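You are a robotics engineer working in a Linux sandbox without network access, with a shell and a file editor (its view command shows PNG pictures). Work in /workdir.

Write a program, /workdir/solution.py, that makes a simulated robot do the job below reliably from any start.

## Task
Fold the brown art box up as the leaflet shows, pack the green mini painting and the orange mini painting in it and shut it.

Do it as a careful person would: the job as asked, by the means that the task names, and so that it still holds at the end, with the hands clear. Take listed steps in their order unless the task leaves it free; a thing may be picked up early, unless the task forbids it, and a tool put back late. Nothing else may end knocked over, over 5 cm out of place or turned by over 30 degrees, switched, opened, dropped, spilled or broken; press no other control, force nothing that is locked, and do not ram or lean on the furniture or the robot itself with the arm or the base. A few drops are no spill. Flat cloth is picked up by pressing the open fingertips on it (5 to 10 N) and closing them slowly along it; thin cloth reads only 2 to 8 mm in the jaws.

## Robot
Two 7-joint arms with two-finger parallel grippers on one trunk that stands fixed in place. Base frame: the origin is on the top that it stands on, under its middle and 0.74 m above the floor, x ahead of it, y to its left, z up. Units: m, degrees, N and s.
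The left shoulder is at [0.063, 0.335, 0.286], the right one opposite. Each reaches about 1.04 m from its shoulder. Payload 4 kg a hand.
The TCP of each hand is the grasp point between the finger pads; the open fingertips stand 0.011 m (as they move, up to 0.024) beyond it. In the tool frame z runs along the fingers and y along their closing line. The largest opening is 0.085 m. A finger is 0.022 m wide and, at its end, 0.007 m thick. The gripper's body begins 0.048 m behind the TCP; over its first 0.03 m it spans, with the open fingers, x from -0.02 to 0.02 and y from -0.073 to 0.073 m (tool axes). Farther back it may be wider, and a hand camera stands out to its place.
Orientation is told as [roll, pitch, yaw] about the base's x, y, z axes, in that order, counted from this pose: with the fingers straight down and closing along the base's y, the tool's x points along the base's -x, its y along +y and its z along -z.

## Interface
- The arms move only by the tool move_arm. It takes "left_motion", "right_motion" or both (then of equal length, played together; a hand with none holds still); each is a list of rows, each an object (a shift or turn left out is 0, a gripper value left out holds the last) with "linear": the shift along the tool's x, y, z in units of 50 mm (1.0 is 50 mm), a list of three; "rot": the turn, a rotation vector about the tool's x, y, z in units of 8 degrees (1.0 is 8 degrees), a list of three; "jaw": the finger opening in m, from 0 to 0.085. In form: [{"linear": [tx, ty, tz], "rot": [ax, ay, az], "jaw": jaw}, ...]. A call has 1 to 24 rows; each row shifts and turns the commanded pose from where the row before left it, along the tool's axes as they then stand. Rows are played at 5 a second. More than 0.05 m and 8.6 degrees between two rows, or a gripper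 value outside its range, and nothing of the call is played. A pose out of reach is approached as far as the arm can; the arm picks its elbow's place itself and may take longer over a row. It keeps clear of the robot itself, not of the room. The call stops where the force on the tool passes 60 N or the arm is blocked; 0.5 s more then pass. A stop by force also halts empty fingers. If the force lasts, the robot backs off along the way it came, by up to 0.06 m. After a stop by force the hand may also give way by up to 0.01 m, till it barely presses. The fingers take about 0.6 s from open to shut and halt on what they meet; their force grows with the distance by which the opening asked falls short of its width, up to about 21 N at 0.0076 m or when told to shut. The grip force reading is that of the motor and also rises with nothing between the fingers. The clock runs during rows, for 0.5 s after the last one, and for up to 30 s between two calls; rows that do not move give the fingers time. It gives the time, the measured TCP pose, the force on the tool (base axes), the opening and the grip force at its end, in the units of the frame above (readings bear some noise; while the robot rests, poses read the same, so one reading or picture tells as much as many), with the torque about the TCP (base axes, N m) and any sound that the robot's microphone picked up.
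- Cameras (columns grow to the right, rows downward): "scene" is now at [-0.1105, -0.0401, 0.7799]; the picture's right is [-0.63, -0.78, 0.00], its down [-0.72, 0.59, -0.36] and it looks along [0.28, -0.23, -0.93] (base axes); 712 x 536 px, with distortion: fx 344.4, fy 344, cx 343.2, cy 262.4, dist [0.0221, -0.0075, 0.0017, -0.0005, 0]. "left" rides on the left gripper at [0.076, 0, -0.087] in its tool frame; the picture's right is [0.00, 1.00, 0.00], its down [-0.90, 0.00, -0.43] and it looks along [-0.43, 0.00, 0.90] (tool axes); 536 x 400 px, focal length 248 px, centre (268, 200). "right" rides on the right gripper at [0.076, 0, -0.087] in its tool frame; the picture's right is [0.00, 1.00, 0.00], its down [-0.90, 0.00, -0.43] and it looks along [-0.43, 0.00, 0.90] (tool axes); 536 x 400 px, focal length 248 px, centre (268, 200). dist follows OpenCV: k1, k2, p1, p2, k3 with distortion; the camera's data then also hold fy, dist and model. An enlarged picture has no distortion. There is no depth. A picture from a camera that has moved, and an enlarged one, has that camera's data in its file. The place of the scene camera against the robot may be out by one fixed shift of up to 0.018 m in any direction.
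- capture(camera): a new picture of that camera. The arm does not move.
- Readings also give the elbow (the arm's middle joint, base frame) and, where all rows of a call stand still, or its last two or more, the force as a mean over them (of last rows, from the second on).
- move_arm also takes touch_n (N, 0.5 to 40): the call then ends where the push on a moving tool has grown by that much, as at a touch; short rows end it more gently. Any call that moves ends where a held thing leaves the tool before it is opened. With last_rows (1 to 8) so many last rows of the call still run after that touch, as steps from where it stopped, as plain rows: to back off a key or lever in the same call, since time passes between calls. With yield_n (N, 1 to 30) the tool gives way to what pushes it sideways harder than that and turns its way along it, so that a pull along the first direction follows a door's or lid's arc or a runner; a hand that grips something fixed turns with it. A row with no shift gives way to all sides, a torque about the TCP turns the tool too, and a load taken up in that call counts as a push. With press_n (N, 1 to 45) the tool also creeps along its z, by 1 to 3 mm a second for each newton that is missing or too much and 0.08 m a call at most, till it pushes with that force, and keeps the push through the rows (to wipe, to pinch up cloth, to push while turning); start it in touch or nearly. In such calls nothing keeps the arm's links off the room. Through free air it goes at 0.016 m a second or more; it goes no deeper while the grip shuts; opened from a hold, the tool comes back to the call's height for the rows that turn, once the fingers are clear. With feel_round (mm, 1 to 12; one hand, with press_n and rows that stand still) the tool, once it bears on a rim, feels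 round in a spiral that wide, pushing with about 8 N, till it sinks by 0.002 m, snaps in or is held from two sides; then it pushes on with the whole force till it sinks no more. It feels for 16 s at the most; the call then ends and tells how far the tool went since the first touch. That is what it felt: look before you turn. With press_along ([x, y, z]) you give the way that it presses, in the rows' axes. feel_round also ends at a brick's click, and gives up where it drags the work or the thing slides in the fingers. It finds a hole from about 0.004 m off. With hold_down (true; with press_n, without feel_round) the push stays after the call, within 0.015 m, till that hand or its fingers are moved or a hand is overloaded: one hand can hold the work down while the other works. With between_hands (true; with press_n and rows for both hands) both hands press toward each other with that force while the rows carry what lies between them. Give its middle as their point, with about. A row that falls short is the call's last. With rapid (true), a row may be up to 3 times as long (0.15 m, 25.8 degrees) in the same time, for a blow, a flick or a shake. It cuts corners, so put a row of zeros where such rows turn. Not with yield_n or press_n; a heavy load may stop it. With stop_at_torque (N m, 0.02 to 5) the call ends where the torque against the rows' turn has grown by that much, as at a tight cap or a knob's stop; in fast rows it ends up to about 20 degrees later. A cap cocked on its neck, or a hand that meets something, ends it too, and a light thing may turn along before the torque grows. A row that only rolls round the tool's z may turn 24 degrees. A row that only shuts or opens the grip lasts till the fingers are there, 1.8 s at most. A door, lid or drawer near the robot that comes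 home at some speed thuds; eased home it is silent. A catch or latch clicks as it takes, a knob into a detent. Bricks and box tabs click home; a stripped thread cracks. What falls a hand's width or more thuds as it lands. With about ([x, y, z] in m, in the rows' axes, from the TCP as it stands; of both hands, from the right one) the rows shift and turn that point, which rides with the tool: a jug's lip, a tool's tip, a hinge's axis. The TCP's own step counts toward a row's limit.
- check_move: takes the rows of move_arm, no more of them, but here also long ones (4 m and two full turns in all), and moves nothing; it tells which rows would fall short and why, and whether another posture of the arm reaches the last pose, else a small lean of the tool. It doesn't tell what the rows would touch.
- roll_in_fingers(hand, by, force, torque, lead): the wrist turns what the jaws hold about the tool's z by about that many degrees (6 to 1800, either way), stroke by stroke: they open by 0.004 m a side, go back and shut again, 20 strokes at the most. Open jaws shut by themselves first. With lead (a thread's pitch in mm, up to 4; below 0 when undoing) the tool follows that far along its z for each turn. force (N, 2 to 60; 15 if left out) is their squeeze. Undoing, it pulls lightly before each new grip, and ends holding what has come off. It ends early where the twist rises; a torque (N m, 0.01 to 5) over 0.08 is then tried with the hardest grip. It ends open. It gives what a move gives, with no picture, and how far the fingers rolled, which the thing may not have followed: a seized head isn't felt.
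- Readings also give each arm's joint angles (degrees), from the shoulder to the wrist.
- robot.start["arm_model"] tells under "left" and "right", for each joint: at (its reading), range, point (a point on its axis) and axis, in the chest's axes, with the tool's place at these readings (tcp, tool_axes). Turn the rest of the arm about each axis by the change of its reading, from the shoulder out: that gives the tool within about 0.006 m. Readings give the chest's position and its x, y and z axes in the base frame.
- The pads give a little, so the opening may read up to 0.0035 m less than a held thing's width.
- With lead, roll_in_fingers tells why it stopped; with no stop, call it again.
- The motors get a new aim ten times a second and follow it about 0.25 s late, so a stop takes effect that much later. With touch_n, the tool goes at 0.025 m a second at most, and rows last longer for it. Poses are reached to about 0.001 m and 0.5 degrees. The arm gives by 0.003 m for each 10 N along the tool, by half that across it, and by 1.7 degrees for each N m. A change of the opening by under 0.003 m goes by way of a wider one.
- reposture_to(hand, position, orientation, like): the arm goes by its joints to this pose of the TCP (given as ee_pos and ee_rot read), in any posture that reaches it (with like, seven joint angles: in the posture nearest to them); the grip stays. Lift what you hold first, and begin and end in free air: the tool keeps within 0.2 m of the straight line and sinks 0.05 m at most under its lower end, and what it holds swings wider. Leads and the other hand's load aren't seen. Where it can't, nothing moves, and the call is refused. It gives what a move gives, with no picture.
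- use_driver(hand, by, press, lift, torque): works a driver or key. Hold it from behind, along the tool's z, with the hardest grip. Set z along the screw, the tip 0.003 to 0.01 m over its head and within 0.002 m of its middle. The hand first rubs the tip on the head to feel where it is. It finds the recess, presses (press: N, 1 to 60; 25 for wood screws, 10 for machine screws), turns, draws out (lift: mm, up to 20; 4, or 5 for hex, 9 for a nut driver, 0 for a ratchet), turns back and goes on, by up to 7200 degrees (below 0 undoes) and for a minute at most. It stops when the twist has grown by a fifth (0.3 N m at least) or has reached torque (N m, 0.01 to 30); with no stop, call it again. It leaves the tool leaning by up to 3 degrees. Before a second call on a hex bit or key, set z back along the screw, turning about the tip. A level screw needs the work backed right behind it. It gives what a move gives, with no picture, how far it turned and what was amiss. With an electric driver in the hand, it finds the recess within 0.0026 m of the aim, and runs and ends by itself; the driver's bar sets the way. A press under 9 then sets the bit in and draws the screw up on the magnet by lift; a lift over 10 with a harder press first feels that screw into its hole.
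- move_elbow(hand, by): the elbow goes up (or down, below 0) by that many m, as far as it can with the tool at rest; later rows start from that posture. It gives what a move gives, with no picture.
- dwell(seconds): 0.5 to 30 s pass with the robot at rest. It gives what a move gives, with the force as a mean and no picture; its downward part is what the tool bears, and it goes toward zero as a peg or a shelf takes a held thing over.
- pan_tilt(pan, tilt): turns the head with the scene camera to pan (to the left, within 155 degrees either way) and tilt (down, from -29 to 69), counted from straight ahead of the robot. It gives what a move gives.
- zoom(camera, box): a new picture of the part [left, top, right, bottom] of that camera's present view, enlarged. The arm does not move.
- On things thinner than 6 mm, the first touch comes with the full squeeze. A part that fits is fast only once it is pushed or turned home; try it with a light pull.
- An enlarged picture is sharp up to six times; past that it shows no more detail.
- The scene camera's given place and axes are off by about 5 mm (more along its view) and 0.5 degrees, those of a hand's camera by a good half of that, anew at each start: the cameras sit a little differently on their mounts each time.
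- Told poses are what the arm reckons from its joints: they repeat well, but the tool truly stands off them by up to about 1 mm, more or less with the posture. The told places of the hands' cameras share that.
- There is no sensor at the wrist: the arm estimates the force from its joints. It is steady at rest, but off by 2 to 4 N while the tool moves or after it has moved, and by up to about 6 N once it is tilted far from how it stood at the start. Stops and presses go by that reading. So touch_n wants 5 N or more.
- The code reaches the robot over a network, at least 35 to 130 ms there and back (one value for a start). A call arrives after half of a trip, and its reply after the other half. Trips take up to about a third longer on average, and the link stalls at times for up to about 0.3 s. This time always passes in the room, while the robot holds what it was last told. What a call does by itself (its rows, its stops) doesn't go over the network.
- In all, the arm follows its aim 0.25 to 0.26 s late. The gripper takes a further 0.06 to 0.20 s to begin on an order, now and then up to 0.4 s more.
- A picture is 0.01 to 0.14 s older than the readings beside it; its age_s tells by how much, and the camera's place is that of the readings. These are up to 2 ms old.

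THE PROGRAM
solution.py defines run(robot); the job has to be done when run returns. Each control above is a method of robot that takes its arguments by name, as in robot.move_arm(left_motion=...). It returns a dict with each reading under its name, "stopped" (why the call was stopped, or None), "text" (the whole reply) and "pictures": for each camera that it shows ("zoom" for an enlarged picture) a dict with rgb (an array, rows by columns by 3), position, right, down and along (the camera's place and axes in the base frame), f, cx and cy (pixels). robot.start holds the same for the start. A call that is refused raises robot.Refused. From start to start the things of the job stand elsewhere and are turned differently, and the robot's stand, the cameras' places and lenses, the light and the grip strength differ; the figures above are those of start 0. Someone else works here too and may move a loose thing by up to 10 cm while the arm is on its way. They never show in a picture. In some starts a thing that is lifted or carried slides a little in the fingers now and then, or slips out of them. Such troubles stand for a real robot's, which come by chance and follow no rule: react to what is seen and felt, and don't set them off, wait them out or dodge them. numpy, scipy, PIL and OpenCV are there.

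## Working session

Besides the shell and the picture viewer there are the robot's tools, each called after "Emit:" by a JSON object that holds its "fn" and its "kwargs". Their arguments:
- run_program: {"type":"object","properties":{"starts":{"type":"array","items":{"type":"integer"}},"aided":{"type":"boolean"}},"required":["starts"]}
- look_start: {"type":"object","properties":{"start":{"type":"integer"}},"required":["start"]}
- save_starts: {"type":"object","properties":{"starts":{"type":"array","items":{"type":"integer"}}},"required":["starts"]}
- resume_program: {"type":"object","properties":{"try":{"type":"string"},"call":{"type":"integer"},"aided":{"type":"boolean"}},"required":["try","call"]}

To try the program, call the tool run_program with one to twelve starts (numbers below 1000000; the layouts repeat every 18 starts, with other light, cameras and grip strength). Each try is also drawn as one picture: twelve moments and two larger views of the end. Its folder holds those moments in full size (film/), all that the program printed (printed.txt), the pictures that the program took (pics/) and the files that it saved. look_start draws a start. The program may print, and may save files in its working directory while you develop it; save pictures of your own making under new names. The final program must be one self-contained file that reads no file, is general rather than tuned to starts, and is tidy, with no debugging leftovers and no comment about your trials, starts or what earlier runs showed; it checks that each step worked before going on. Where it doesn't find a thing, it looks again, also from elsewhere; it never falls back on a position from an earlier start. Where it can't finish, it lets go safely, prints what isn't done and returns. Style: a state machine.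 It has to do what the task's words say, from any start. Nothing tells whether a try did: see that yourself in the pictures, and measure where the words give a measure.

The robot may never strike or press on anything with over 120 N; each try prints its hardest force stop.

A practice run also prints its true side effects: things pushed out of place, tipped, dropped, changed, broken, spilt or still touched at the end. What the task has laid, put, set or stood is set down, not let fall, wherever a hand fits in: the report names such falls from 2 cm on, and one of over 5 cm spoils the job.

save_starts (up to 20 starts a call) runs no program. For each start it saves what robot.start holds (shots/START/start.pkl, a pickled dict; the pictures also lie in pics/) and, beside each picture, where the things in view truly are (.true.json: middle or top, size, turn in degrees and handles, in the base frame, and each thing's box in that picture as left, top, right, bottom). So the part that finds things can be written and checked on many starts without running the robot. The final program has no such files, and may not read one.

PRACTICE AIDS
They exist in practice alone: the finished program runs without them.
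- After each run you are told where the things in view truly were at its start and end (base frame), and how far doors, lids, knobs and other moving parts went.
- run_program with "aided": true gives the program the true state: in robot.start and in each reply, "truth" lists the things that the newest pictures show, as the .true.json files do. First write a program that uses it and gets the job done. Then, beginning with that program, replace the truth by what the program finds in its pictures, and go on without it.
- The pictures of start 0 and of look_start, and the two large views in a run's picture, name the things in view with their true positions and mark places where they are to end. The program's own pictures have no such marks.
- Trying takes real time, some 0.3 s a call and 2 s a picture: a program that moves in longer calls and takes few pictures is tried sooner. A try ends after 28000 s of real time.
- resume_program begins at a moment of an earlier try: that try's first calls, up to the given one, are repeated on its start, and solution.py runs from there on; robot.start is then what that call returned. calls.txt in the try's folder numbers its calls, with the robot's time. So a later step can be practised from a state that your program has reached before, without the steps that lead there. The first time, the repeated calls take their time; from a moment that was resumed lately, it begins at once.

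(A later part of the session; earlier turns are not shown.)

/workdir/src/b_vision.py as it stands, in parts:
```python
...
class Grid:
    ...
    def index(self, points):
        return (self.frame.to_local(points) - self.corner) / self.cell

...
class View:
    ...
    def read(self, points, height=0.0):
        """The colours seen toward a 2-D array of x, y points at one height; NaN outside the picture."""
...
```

```bash
cd /workdir && cat src/b_vision.py
```

```text
# ---------------------------------------------------------------- the box as a model

CARD = 3.0
PAINTING = np.array([76.0, 51.0, 16.0])


def band(x0, x1, half0, half1=None):
    return [(x0, -half0), (x1, -(half1 or half0)), (x1, half1 or half0), (x0, half0)]


def list_panels():
    """name: (parent, a point of its crease, the way it lies from the crease, its outline when flat)."""
    panels = {
        "floor": (None, (0, 0), 0, band(-66.5, 66.5, 76.5)),
        "front wall": ("floor", (66.5, 0), 0, band(66.5, 109.7, 77)),
        "wall top": ("front wall", (109.7, 0), 0, band(109.7, 116.4, 74)),
        "inner wall": ("wall top", (116.4, 0), 0, band(116.4, 157, 72)),
        "back wall": ("floor", (-66.5, 0), 180, band(-66.5, -109.5, 77)),
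        "lid": ("back wall", (-109.5, 0), 180, band(-109.5, -232, 72.5)),
        "flap": ("lid", (-232, 0), 180, band(-232, -268, 67, 55.5)),
    }
    halves = {
        "side": ("floor", (0, 76.5), 90, [(-63.3, 76.5), (63.3, 76.5), (63.3, 119.5), (-63.3, 119.5)]),
        "front ear": ("{} side", (63.3, 0), 0, [(63.3, 80), (118.5, 80), (118.5, 108), (99, 117.3), (63.3, 117.3)]),
        "back ear": ("{} side", (-63.3, 0), 180,
                     [(-63.3, 80), (-114, 80), (-114, 108), (-94, 117.3), (-63.3, 117.3)]),
        "tab": ("inner wall", (157, 0), 0, [(157, 25), (160.2, 25), (160.2, 59), (157, 59)]),
        "wing": ("lid", (0, 72.3), 90, [(-116.5, 72.3), (-119.7, 81.2), (-130.8, 93.4), (-154.7, 107),
                                        (-213.5, 107), (-226.5, 72.3)]),
    }
    for (hand, side), (name, (parent, crease, way, outline)) in product(SIDE.items(), halves.items()):
        panels[f"{hand} {name}"] = (parent.format(hand), np.multiply(crease, (1, side)), way * side,
                                    np.multiply(outline, (1, side)))
    return panels


PANELS = list_panels()
# The folds of the box once it stands ready to be packed.
OPEN_BOX = {"front wall": 89, "wall top": 83, "inner wall": 96, "back wall": 44, "lid": 3, "flap": 58,
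            **{f"{hand} {name}": 89 for hand in SIDE for name in ("side", "front ear", "back ear", "wing")}}


def lineage(name):
    """A panel and all those between it and the floor."""
    return {name} | lineage(PANELS[name][0]) if name else set()


def slabs(folds):
    """The corners of every panel in the box frame, for the fold angles given by name."""
    placed, corners = {None: (np.eye(3), np.zeros(3))}, {}
    for name, (parent, crease, way, outline) in PANELS.items():
        R, t = placed[parent]
        pivot, bend = np.r_[crease, CARD / 2], turn(folds.get(name, 0) * np.r_[unit(way - 90), 0])
        R, t = placed[name] = R @ bend, t + R @ (pivot - bend @ pivot)
        corners[name] = np.array([(x, y, z) for z in (0, CARD) for x, y in outline]) @ R.T + t
    return corners


# ---------------------------------------------------------------- pictures

MOUNT_ERROR = {"scene": np.repeat([12, 0.5], 3), "left": np.repeat([3, 0.3], 3), "right": np.repeat([3, 0.3], 3)}


class Grid:
    """Square cells on the table, rows along the frame's x and columns along its y."""

    def __init__(self, frame, xs, ys, cell):
        self.frame, self.cell, self.corner = frame, cell, np.array([xs[0], ys[0]], float)
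        self.xs, self.ys = (np.arange(a, b + cell / 2, cell) for a, b in (xs, ys))
        self.points = frame.to_base(np.stack(np.meshgrid(self.xs, self.ys, indexing="ij"), -1))

    def index(self, points):
        return (self.frame.to_local(points) - self.corner) / self.cell

    def paint(self, shapes):
        """Which cells lie in the convex hulls of the given sets of points."""
        mask = np.zeros(self.points.shape[:2], np.uint8)
        for shape in shapes:
            hull = cv2.convexHull(np.round(16 * self.index(shape)[:, ::-1]).astype(np.int32))
            cv2.fillConvexPoly(mask, hull, 1, shift=4)
        return mask

    def look_up(self, image, points):
        i = np.clip(np.round(self.index(points)).astype(int), 0, np.array(image.shape[:2]) - 1)
        return image[i[..., 0], i[..., 1]]


class View:
    """A picture whose colours are logarithms of their share of the table's white."""

    def __init__(self, camera, shot, mounts):
        self.camera, self.shot, self.mounts = camera, shot, mounts
        colour = np.log(np.asarray(shot["rgb"], np.float32) + 6)
        low, high = np.percentile(colour[..., 2], [80, 96])
        self.colour = colour - np.median(colour[(colour[..., 2] >= low) & (colour[..., 2] <= high)], axis=0)

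    def place(self, mount=None):
        """The camera's true place and axes, given how it sits on its mount."""
        mount = self.mounts[self.camera] if mount is None else mount
        axes = np.array([self.shot[key] for key in ("right", "down", "along")], float).T
        return 1000 * np.asarray(self.shot["position"], float) + axes @ mount[:3], axes @ turn(mount[3:])

    def rays(self, points, height=0.0):
        eye, axes = self.place()
        return (np.concatenate([points, np.full(points.shape[:-1] + (1,), height)], -1) - eye) @ axes

    def read(self, points, height=0.0):
        """The colours seen toward a 2-D array of x, y points at one height; NaN outside the picture."""
        rays, shot = self.rays(points, height), self.shot
        x, y = np.moveaxis(rays[..., :2] / np.maximum(rays[..., 2:], 1e-3), -1, 0)
        r2 = np.minimum(x * x + y * y, 3)
        k1, k2, p1, p2, k3 = shot.get("dist", np.zeros(5))
        k = 1 + r2 * (k1 + r2 * (k2 + r2 * k3))
        u = shot["cx"] - 0.5 + shot["f"] * (x * k + 2 * p1 * x * y + p2 * (r2 + 2 * x * x))
        v = shot["cy"] - 0.5 + shot.get("fy", shot["f"]) * (y * k + 2 * p2 * x * y + p1 * (r2 + 2 * y * y))
        u, v = (np.clip(w, -9, 9999).astype(np.float32) for w in (u, v))
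        return cv2.remap(self.colour, u, v, cv2.INTER_LINEAR, borderValue=(np.nan,) * 3)

    def shadow(self, points, mount=None):
        """Where points appear on the table's plane."""
        eye = self.place(mount)[0]
        return eye[:2] + (points - eye)[:, :2] * eye[2] / np.maximum(eye[2] - points[:, 2:], 20)


def tint(colour):
    return colour[..., 0] - colour[..., 2]


def ramp(value, zero, one):
    return np.clip((value - zero) / (one - zero), 0, 1)


def card_likeness(colour):
    """+1 on brown card, -1 off it, 0 where the picture does not tell."""
    t, yellow = tint(colour), colour[..., 1] - colour[..., 2]
    like = ramp(t, 0.25, 0.42) * ramp(t, 1.25, 1.0) * ramp(yellow / np.maximum(t, 0.1), 0.3, 0.45)
    return np.nan_to_num((2 * like - 1) * ramp(colour[..., 0], -1.7, -1.3))


# ---------------------------------------------------------------- finding the box


def silhouette(view, box, folds):
    return [view.shadow(box.to_base(corners)) for corners in slabs(folds).values()]


def search_box(view, guess, folds, span, yaw_span):
    """The coarse pose, within the spans, whose silhouette best matches the card in the picture."""
    cell, ring = 4.0, np.ones((9, 9), np.uint8)
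    best = (-np.inf, guess)
    for yaw in np.arange(-yaw_span, yaw_span + 1, 3):
        frame = guess.child(yaw=yaw)
        inside = Grid(frame, (-340, 220), (-180, 180), cell).paint(silhouette(view, frame, folds))
        kernel = 2.0 * inside - cv2.dilate(inside, ring) - 0.7 * cv2.erode(inside, ring)
        grid = Grid(frame, (-340 - span, 220 + span), (-180 - span, 180 + span), cell)
        card = card_likeness(view.read(grid.points)).astype(np.float32)
        score = cv2.matchTemplate(card, kernel.astype(np.float32), cv2.TM_CCORR) / np.abs(kernel).sum()
        at = np.array(np.unravel_index(score.argmax(), score.shape))
        if score.max() > best[0]:
            best = (score.max(), frame.child(*(at * cell - span)))
    return best[1]


def outline(view, box, folds, skip):
    """Points of the model (box frame) that lie on its silhouette, with their outward directions."""
    points, normals, corners = [], [], slabs(folds)
    shapes = dict(zip(corners, silhouette(view, box, folds)))
    for name, shape in shapes.items():
        hull = cv2.convexHull(shape.astype(np.float32), returnPoints=False).ravel()
        for i, j in zip(hull, np.roll(hull, -1)):
            along = shape[j] - shape[i]
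            length = np.linalg.norm(along)
            if length > 9 and name not in skip:
                normal = np.array([along[1], -along[0]]) / length
                normal *= np.sign(normal @ (shape[i] - shape.mean(0)))
                shares = np.linspace(3, length - 3, int(length / 4))[:, None] / length
                points += list(corners[name][i] + shares * (corners[name][j] - corners[name][i]))
                normals += [normal] * len(shares)
    points, normals = np.array(points), np.array(normals)
    grid = Grid(box, (-400, 260), (-230, 230), 1.0)
    mask, seen = grid.paint(shapes.values()), view.shadow(box.to_base(points))
    free = ~np.any([grid.look_up(mask, seen + d * normals) for d in (2, 4, 7)], axis=0)
    return points[free], normals[free]


def match_outline(view, box, folds, skip, reach):
    """Pairs outline points with the card's edge seen near them; also counts the points in sight."""
    points, normals = outline(view, box, folds, skip)
    seen = view.shadow(box.to_base(points))
    offsets = np.arange(-reach - 3, reach + 3.1, 0.5)
    lines = seen[:, None] + offsets[:, None] * normals[:, None]
    colour = np.mean([view.read(lines + d * normals[:, None, ::-1] * (1, -1)) for d in (-1.3, 0, 1.3)], axis=0)
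    in_sight = np.isfinite(colour).all((1, 2)) & (np.nan_to_num(colour[:, -1, 0]) > -1.3)
    profile = np.clip(np.nan_to_num(tint(colour)), 0, 0.48)
    kernel = np.array([[1, 2, 2, 3, 3, 2, 0, -2, -3, -3, -2, -2, -1]], np.float32) / 13
    step = cv2.filter2D(profile, -1, kernel)[:, 6:-6]
    row, i = np.arange(len(step)), (step * (1 - 0.3 * np.abs(offsets[6:-6]) / reach))[:, 1:-1].argmax(1) + 1
    before, peak, after = step[row, i - 1], step[row, i], step[row, i + 1]
    found = offsets[6 + i] + 0.25 * np.clip((after - before) / np.maximum(2 * peak - before - after, 1e-6), -2, 2)
    good = in_sight & (peak > 0.17) & (np.abs(found) < reach - 0.6)
    return points[good], normals[good], view.rays((seen + found[:, None] * normals)[good]), in_sight.sum()


def fit_box(views, box, folds, skip=(), calibrate=False):
    """Refine the box's pose, and if asked the cameras' mounts, on the silhouette's edges.

    Returns the pose and the share of the outline in sight that agrees with it.
    """
    cameras = sorted({view.camera for view in views}) if calibrate else []
    mounts, start = views[0].mounts, box
    for reach in (10, 5, 3):
        matches = [match_outline(view, box, folds, skip, reach) for view in views]
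        if sum(len(match[0]) for match in matches) < 25:
            return box, 0.0

        def misses(x):
            frame, found = Frame(*x[:3]), []
            tried = {**mounts, **dict(zip(cameras, x[3:].reshape(-1, 6)))}
            for view, (points, normals, rays, _) in zip(views, matches):
                eye, axes = view.place(tried[view.camera])
                rays = rays @ axes.T
                edge = eye[:2] - rays[:, :2] * eye[2] / rays[:, 2:]
                found.append(np.sum((view.shadow(frame.to_base(points), tried[view.camera]) - edge) * normals, 1))
            return np.concatenate(found)

        def cost(x):
            miss = misses(x) / (reach / 5)
            priors = [x[3 + 6 * i:9 + 6 * i] / MOUNT_ERROR[camera] for i, camera in enumerate(cameras)]
            return np.concatenate([0.5 * np.sign(miss) * np.sqrt(np.log1p(miss ** 2)),
                                   (x[:3] - [start.x, start.y, start.yaw]) / 20, *priors])

        x = least_squares(cost, np.concatenate([[box.x, box.y, box.yaw], *[mounts[c] for c in cameras]]),
                          x_scale="jac", max_nfev=25).x
        box = Frame(*x[:3])
        mounts.update(zip(cameras, x[3:].reshape(-1, 6)))
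    return box, np.sum(np.abs(misses(x)) < 1.5) / max(sum(match[3] for match in matches), 1)


def fold_angle(view, box, folds, name, angles):
    """The first of the angles at which that panel's silhouette matches the picture about as well as at any."""
    grid = Grid(box, (-400, 260), (-200, 200), 1.0)
    card = card_likeness(view.read(grid.points))
    score = np.array([np.sum(card * grid.paint(silhouette(view, box, {**folds, name: a}))) for a in angles])
    return float(angles[np.argmax(score > score.max() - 6)])


# ---------------------------------------------------------------- finding the paintings and the table

# How each flower differs from its white margin, in red and in blue, each less green.
HUES = {"green": np.array([-0.15, -0.06]), "orange": np.array([0.11, -0.14])}


def painting_score(colour, hue, cell, yaw):
    """For every cell: how much it looks like the middle of a white canvas with that flower and a rim all round."""
    cells = np.arange(-int(52 / cell), int(52 / cell) + 1) * cell
    local = Frame(yaw=yaw).to_local(np.stack(np.meshgrid(cells, cells, indexing="ij"), -1))
    depths = np.concatenate([PAINTING[:2] / 2 - local, PAINTING[:2] / 2 + local], -1)
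    depth, sides = depths.min(-1), [depths.argmin(-1) == side for side in range(4)]
    margin, middle, blur = (depth > 1.5) & (depth < 7), np.linalg.norm(local / (22, 15), axis=-1) < 1, max(2.0, cell)

    def mean(image, weight, less=None):
        kernel = weight / weight.sum() - (0 if less is None else less / less.sum())
        return cv2.filter2D(np.ascontiguousarray(image, np.float32), -1, kernel.astype(np.float32))

    flower = mean(colour[..., [0, 2]] - colour[..., 1:2], middle, margin)
    strength = flower @ HUES[hue] / (HUES[hue] @ HUES[hue])
    off_hue = np.linalg.norm(flower - strength[..., None] * HUES[hue], axis=-1)
    white = ramp(np.ptp(colour, axis=-1), 0.4, 0.2) * ramp(colour[..., 2], -0.9, -0.5)
    clean = np.min([mean(white, margin & side) for side in sides], axis=0)
    dark = mean(colour.max(-1) < -0.9, depth > 1.5)
    light = np.clip(colour[..., 2], np.median(colour[..., 2]) - 0.5, None)
    inside, outside = (ramp(np.abs(depth - at), blur, 0) for at in (blur, -blur))
    rim = np.mean([np.sqrt(ramp(mean(light, inside * side, outside * side), 0, 0.5)) for side in sides], axis=0)
    return (ramp(strength, 0.2, 0.7) * ramp(strength, 3.2, 2.6) * ramp(off_hue, 0.11, 0.06) * ramp(clean, 0.6, 0.9)
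            * ramp(dark, 0.06, 0.01) * rim)


def find_painting(view, hue, grid, height=PAINTING[2]):
    """The painting's pose (x along its long side) if the picture shows the whole of it within the grid."""
    score, pose = 0, None
    for yaws, span, cell in ((range(-90, 90, 10), 0, 0), (range(-90, 90, 4), 76, 2.0), (range(-4, 5), 58, 1.0)):
        grid = Grid(pose, (-span, span), (-span, span), cell) if pose else grid
        colour, score = np.nan_to_num(view.read(grid.points, height), nan=-3), 0
        for yaw in yaws:
            scores = painting_score(colour, hue, grid.cell, yaw)
            at = np.unravel_index(scores.argmax(), scores.shape)
            if scores[at] > score:
                score, pose = scores[at], Frame(*grid.points[at], grid.frame.yaw + yaw)
        if score < 0.1:
            return None
    return pose if score > 0.58 else None


def table_edges(view):
    """The x of the table's front edge and the y of its right edge."""
    grid = Grid(BASE, (-40, 700), (-1000, 500), 2.0)
    colour = view.read(grid.points)
    light = cv2.GaussianBlur(colour[..., 2], (0, 0), 1)
    top = np.nan_to_num(ramp(np.abs(tint(colour)), 0.2, 0.1) * ramp(light, -0.6, -0.35))
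    drop = np.nan_to_num(ramp(light[:-6] - light[6:], 0.1, 0.8)) * top[:-6]
    front = np.argmax(cv2.GaussianBlur(drop.sum(1), (0, 0), 1.5).ravel() * (grid.xs[3:-3] > 250)) + 3
    drop = (np.nan_to_num(ramp(light[:, 6:] - light[:, :-6], 0.1, 0.5)) * top[:, 6:])[:front]
    right = np.argmax(cv2.GaussianBlur(drop.sum(0), (0, 0), 1.5).ravel() * (grid.ys[3:-3] < -250)) + 3
    return grid.xs[front], grid.ys[right]


def clutter(view, grid, known):
    """Cells under coloured things that are larger than a painting and not among the known shapes."""
    colour = np.nan_to_num(view.read(grid.points))
    coloured = (colour.max(-1) - colour.min(-1) > 0.45) & ~cv2.dilate(grid.paint(known), np.ones((9, 9))).astype(bool)
    coloured = cv2.morphologyEx(coloured.astype(np.uint8), cv2.MORPH_OPEN, np.ones((3, 3)))
    count, labels, stats, _ = cv2.connectedComponentsWithStats(coloured)
    return coloured & (stats[:, cv2.CC_STAT_AREA] * grid.cell ** 2 > 2 * PAINTING[0] * PAINTING[1])[labels]
```

```bash
cd /workdir && ls runs | tail -22 && python3 - <<'P'
import glob,re,collections
D=collections.defaultdict(list)
for d in sorted(glob.glob('runs/05[13]_*')):
    try: L=open(d+'/moves.txt').read().split('\n')
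    except: continue
    for l in L:
        if 'stand_by' in l and 'approach' in l:
            w=l.split()[2]; k=[x.split(':')[0] for x in w.split('>')]
            k=k[k.index('approach')-1]
            J=re.findall(r'\[([-\d\s]+)\]',l.split('|| J')[1])
            l3,r3=[int(j.split()[2]) for j in J]
            D[k].append((d[5:12],l3,r3))
for k,v in D.items():
    print(k,'L',sorted(x[1] for x in v)[::max(1,len(v)//25)],'\n    R',sorted(x[2] for x in v)[::max(1,len(v)//25)], max(x[2] for x in v))
print(D['shut_lid'])
P
```

```text
049_start15
049_start8
050_start15
051_start19
051_start21
051_start22
051_start23
051_start24
051_start25
051_start27
051_start28
052_start25
053_start19
053_start25
053_start29
053_start30
053_start31
053_start32
053_start33
053_start34
053_start35
053_start36Traceback (most recent call last):
  File "<stdin>", line 10, in <module>
IndexError: list index out of range
```

```bash
cd /workdir && python3 - <<'P'
import glob,re,collections
D=collections.defaultdict(list)
for d in sorted(glob.glob('runs/05[13]_*')):
    try: L=open(d+'/moves.txt').read().split('\n')
    except: continue
    for l in L:
        if 'stand_by' in l and 'approach' in l and '|| J' in l:
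            w=l.split()[2]; k=[x.split(':')[0] for x in w.split('>')]
            k=k[k.index('approach')-1]
            J=re.findall(r'\[([-\d\s]+)\]',l.split('|| J')[1])
            l3,r3=[int(j.split()[2]) for j in J]
            D[k].append((d[5:18],l3,r3))
for k,v in D.items():
    print(k,'L',sorted(x[1] for x in v)[::max(1,len(v)//25)],'\n    R',sorted(x[2] for x in v)[::max(1,len(v)//25)], max(x[2] for x in v))
print(D['shut_lid'])
P
grep -n "shut" runs/053_start32/moves.txt | cut -c1-330 | head -14; ls runs/053_start32/*.pkl | tail -5;  ls runs/053_start19/*.pkl | tr '\n' ' '; cat runs/053_start19/log.txt | cut -c1-200 | sed -n '/move_forward/,$p' | head -30
```

```text
crease L [-36, -18, -11, -8, -5, -4, 3, 9, 12, 12, 15, 20, 22, 23, 24, 26, 30, 31, 33, 34, 36, 38, 40, 42, 44, 44, 46, 47, 53, 55, 61] 
    R [-29, -23, -22, -19, -18, -18, -18, -17, -17, -16, -16, -15, -14, -3, 3, 9, 9, 9, 10, 10, 12, 12, 12, 12, 13, 13, 15, 22, 26, 26, 42] 42
fold_ears L [-25, -8, -3, 3, 6, 11, 14, 16, 20, 20, 23, 23, 24, 29, 32, 38, 40, 44] 
    R [-2, 7, 9, 18, 18, 19, 19, 20, 20, 20, 20, 22, 28, 28, 29, 29, 29, 30] 30
curl_front L [-72, -56, -46, -42, -29, -25, -22, -22, -19, -19, -16, -16, -15, -11] 
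    R [-5, -4, 3, 3, 8, 8, 8, 8, 12, 12, 13, 13, 13, 16] 16
gather_front L [-38, -24, -24, -19, -18, -15, -14, -10, -8, -8, -7] 
    R [11, 11, 18, 20, 23, 24, 24, 28, 29, 30, 31] 31
stand_back L [13, 14, 14, 16, 16, 16, 29, 32, 32, 32, 33, 33, 33, 34, 34, 37, 42, 47, 50] 
    R [-22, -22, -22, -19, -12, 11, 12, 12, 12, 12, 23, 29, 32, 32, 33, 33, 38, 53, 54] 54
shut_lid L [-47, -47, -33, -20, -18, -9, -4, -3, 7] 
    R [-46, -42, -42, -40, -40, -39, 14, 14, 26] 26
[('053_start25', -20, -40), ('053_start29', -3, -42), ('053_start30', -18, -40), ('053_start31', -33, -39), ('053_start32', -4, 26), ('053_start32', -47, 14), ('053_start32', -47, 14), ('053_start34', 7, -46), ('053_start35', -9, -42)]
331:386 786 shut:1425>inspect:1557>inspect:672>look_down:629>fly:258>travel:239 | l [401.1 381.1 262.2] F[-1.8  0.7  0.6] w85.1 | r [ 364.8 -127.3  230.8] F[ 0.  -0.3  0.4] w85.1 || J [ 23   9  37 108  -6  66  16] [ 35  13   2 107   0  60  57]
332:388 792 shut:1426>shut_lid:967>approach:757>stand_by:639>fly:258>travel:239 | l [340.9 147.3 173.4] F[-1.9 -0.6  0.4] w0.0 | r [ 421.2 -314.8  174.2] F[ 0.6 -0.6 -0.8] w0.0 || J [ 29  14  -4 118   2  48 145] [ 23  18  26 114 -10  50   9]
333:389 794 shut:1426>shut_lid:967>approach:758>travel:239 | l [ 149.7 -114.   202.7] F[-1.4 -0.1 -1. ] w0.0 | r [ 421.3 -314.8  174.1] F[ 0.2 -1.  -0.3] w0.0 || J [ 72  26 -10  94   5  61  96] [ 23  18  26 114 -10  50   9]
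334:390 797 shut:1426>shut_lid:967>approach:759>travel:239 | l [ 150.3 -113.4  202.9] F[-2.1 -0.4 -1. ] w0.0 | r [ 450.7 -114.5   98. ] F[ 0.  -1.1 -1.5] w0.0 || J [ 71  26 -10  94   5  61  97] [ 30  56  19  68 -23  93  -8]
335:391 798 shut:1426>shut_lid:968 | l [ 149.8 -113.8  107.1] F[-2.8 -0.4 -3.6] w0.0 | r [ 450.4 -114.6   66.6] F[-0.3 -1.8  0.1] w0.0 || J [ 73  34  -9 101   7  46  95] [ 30  59  18  69 -24  90  -7]
336:392 800 shut:1426>shut_lid:969 | l [ 149.9 -113.7  107.6] F[-2.1 -0.4 -3.3] w0.0 | r [ 452.1 -114.6   60.3] F[-0.6 -2.3  9.5] w0.0 || J [ 73  34  -9 101   7  46  95] [ 29  60  18  69 -24  90  -7]
337:393 804 shut:1426>shut_lid:970 | l [ 278.5 -112.9  168.1] F[-1.2 -1.2 -0.1] w0.0 | r [ 452.2 -114.6   60.1] F[-0.5 -2.3  9.1] w0.0 || J [ 94  40  51  90 -33  67 144] [ 29  60  18  69 -24  90  -7]
347:403 830 shut:1425>inspect:1557>inspect:672>look_down:629>fly:258>travel:239 | l [400.8 381.8 261.3] F[-1.6  0.9  0.3] w85.1 | r [ 364.3 -123.6  232.1] F[ 0.2 -2.  -0.8] w85.1 || J [-13   8  -5 106   1  65   8] [ 30  13  -5 106   1  61  55]
348:405 836 shut:1425>inspect:1557>inspect:672>look_down:629>fly:258>travel:239 | l [400.9 381.7 261.3] F[-1.9  0.9  0.7] w85.1 | r [ 363.8 -104.   231.9] F[ 0.8 -2.3  0.1] w85.1 || J [-13   8  -5 106   1  65   8] [  56   14   24  106   -7   61 -119]
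349:407 842 shut:1426>shut_lid:967>approach:757>stand_by:639>fly:258>travel:239 | l [341.  148.8 174.9] F[-1.4  1.9 -0.9] w0.0 | r [ 419.5 -310.   174.4] F[ 0.8 -1.5 -0.7] w0.0 || J [ -4  20 -47 117  19  51 134] [ 14  17  14 114  -6  50  -4]
350:408 843 shut:1426>shut_lid:967>approach:757>stand_by:639>fly:258>travel:244 | l [341.1 149.  174.8] F[-1.4  1.9 -0.5] w0.0 | r [ 420.4 -312.3  174.3] F[-0.1 -1.1 -0.9] w0.0 || J [ -5  20 -47 117  19  51 134] [ 14  17  14 114  -6  50  -4]
351:409 845 shut:1426>shut_lid:967>approach:758>travel:239 | l [229.3 -84.2 205.3] F[-1.8 -0.5  1.2] w0.0 | r [ 420.4 -312.2  174.2] F[-0.1 -0.9 -0.7] w0.0 || J [ 39  32 -44  94  24  65  98] [ 14  17  14 114  -6  50  -4]
352:410 848 shut:1426>shut_lid:967>approach:759>travel:239 | l [229.3 -84.  205. ] F[-1.8  0.4  1.2] w0.0 | r [ 526.3 -123.9   97.7] F[-0.5 -1.2 -1. ] w0.0 || J [ 39  32 -45  94  24  65  98] [ 19  64   9  49 -19 101 -18]
353:411 849 shut:1426>shut_lid:968 | l [228.9 -83.3 109.2] F[ 0.1  0.6 -0.5] w0.0 | r [ 525.7 -123.6   67.2] F[-1.  -2.3 -0.9] w0.0 || J [ 42  39 -40 102  31  51  92] [ 19  66   8  50 -19  98 -17]
runs/053_start32/state_0366.pkl
runs/053_start32/state_0383.pkl
runs/053_start32/state_0385.pkl
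runs/053_start32/state_0402.pkl
runs/053_start32/state_0423.pkl
runs/053_start19/state_0000.pkl runs/053_start19/state_0009.pkl runs/053_start19/state_0026.pkl runs/053_start19/state_0032.pkl runs/053_start19/state_0038.pkl runs/053_start19/state_0044.pkl runs/053_start19/state_0050.pkl runs/053_start19/state_0052.pkl runs/053_start19/state_0063.pkl runs/053_start19/state_0079.pkl runs/053_start19/state_0083.pkl runs/053_start19/state_0101.pkl runs/053_start19/state_0116.pkl runs/053_start19/state_0120.pkl runs/053_start19/state_0134.pkl runs/053_start19/state_0138.pkl runs/053_start19/state_0152.pkl runs/053_start19/state_0156.pkl runs/053_start19/state_0168.pkl runs/053_start19/state_0211.pkl runs/053_start19/state_0215.pkl runs/053_start19/state_0223.pkl runs/053_start19/state_0225.pkl runs/053_start19/state_0227.pkl runs/053_start19/state_0248.pkl runs/053_start19/state_0254.pkl runs/053_start19/state_0271.pkl runs/053_start19/state_0279.pkl runs/053_start19/state_0283.pkl runs/053_start19/state_0301.pkl runs/053_start19/state_0322.pkl runs/053_start19/state_0341.pkl move_forward call 215 t 413
   saw 325.2,-123.4,0.2 | true fw=89 iw=97 rbe=91 rfe=90 rs=89 lbe=89 lfe=90 ls=89 wt=82 box 325,-119,1 t0 g(310,-320,8,-13,t0) o(330,99,8,-27,t0)
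move_forward call 223 t 424
   saw 371.0,-115.4,0.6 | true fw=89 iw=97 rbe=91 rfe=90 rs=89 lbe=89 lfe=90 ls=89 wt=82 box 371,-115,0 t0 g(310,-320,8,-13,t0) o(330,99,8,-27,t0)
crease_lid call 225 t 426
   saw 371.3,-115.8,0.5 flap=50 | true rbe=91 rs=89 lbe=89 lfe=90 ls=89 wt=82 box 371,-115,0 t0 g(310,-320,8,-13,t0) o(330,99,8,-27,t0)
crease_lid call 227 t 427
   saw 373.3,-118.9,-0.8 left wing=47 | true rbe=91 rs=89 lbe=89 lfe=90 ls=89 wt=82 box 371,-115,0 t0 g(310,-320,8,-13,t0) o(330,99,8,-27,t0)
crease_lid call 248 t 475
   saw 370.7,-117.3,0.2 left wing=90 | true rbe=91 rlw=1 rs=89 lbe=89 lfe=90 llw=89 ls=89 wt=82 box 371,-115,1 t0 g(310,-320,8,-13,t0) o(330,99,8,-27,t0)
crease_lid call 254 t 490
   saw 370.4,-117.5,0.1 right wing=66 | true rbe=91 rlw=1 rs=89 lbe=89 lfe=90 llw=89 ls=89 wt=82 box 371,-115,1 t0 g(310,-320,8,-13,t0) o(330,99,8,-27,t0)
crease_lid call 271 t 535
   saw 373.0,-117.3,0.1 right wing=93 | true rbe=91 rlw=88 rs=89 lbe=89 lfe=90 llw=89 ls=89 wt=82 box 371,-114,1 t0 g(310,-320,8,-13,t0) o(330,99,8,-27,t0)
crease_lid call 279 t 554
move_inward call 279 t 554
   saw 370.1,-116.5,0.1 | true fw=89 iw=97 rbe=91 rfe=90 rlw=88 rs=89 lbe=89 lfe=90 ls=89 wt=82 box 371,-114,1 t0 g(310,-320,8,-13,t0) o(330,99,8,-27,t0)
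raise_back call 283 t 564
   saw 370.2,-116.9,0.8 back wall=0 | true fw=89 iw=97 rbe=91 rfe=90 rlw=88 rs=89 lbe=89 lfe=90 ls=89 wt=82 box 371,-114,1 t0 g(310,-320,8,-13,t0) o(330,99,8,-27,t0)
   TROUBLE Trouble('the flap was not felt between the fingers')
raise_back call 301 t 607
   saw 373.4,-115.7,1.2 back wall=0 | true fw=89 iw=97 rbe=91 rfe=90 rlw=88 rs=89 lbe=88 lfe=90 ls=89 wt=82 box 374,-113,1 t1 g(310,-320,8,-13,t0) o(330,99,8,-27,t0)
   TROUBLE Trouble('the flap was not felt between the fingers')
raise_back call 322 t 652
   saw 376.0,-115.1,1.5 back wall=0 | true bw=-1 fw=89 iw=97 rbe=91 rfe=90 rlw=88 rs=89 lbe=88 lfe=90 ls=89 wt=82 box 377,-113,1 t1 g(310,-320,8,-13,t0) o(330,99,8,-27,t0)
   TROUBLE Trouble('the flap was not felt between the fingers')
raise_back call 341 t 694
end t 694
```

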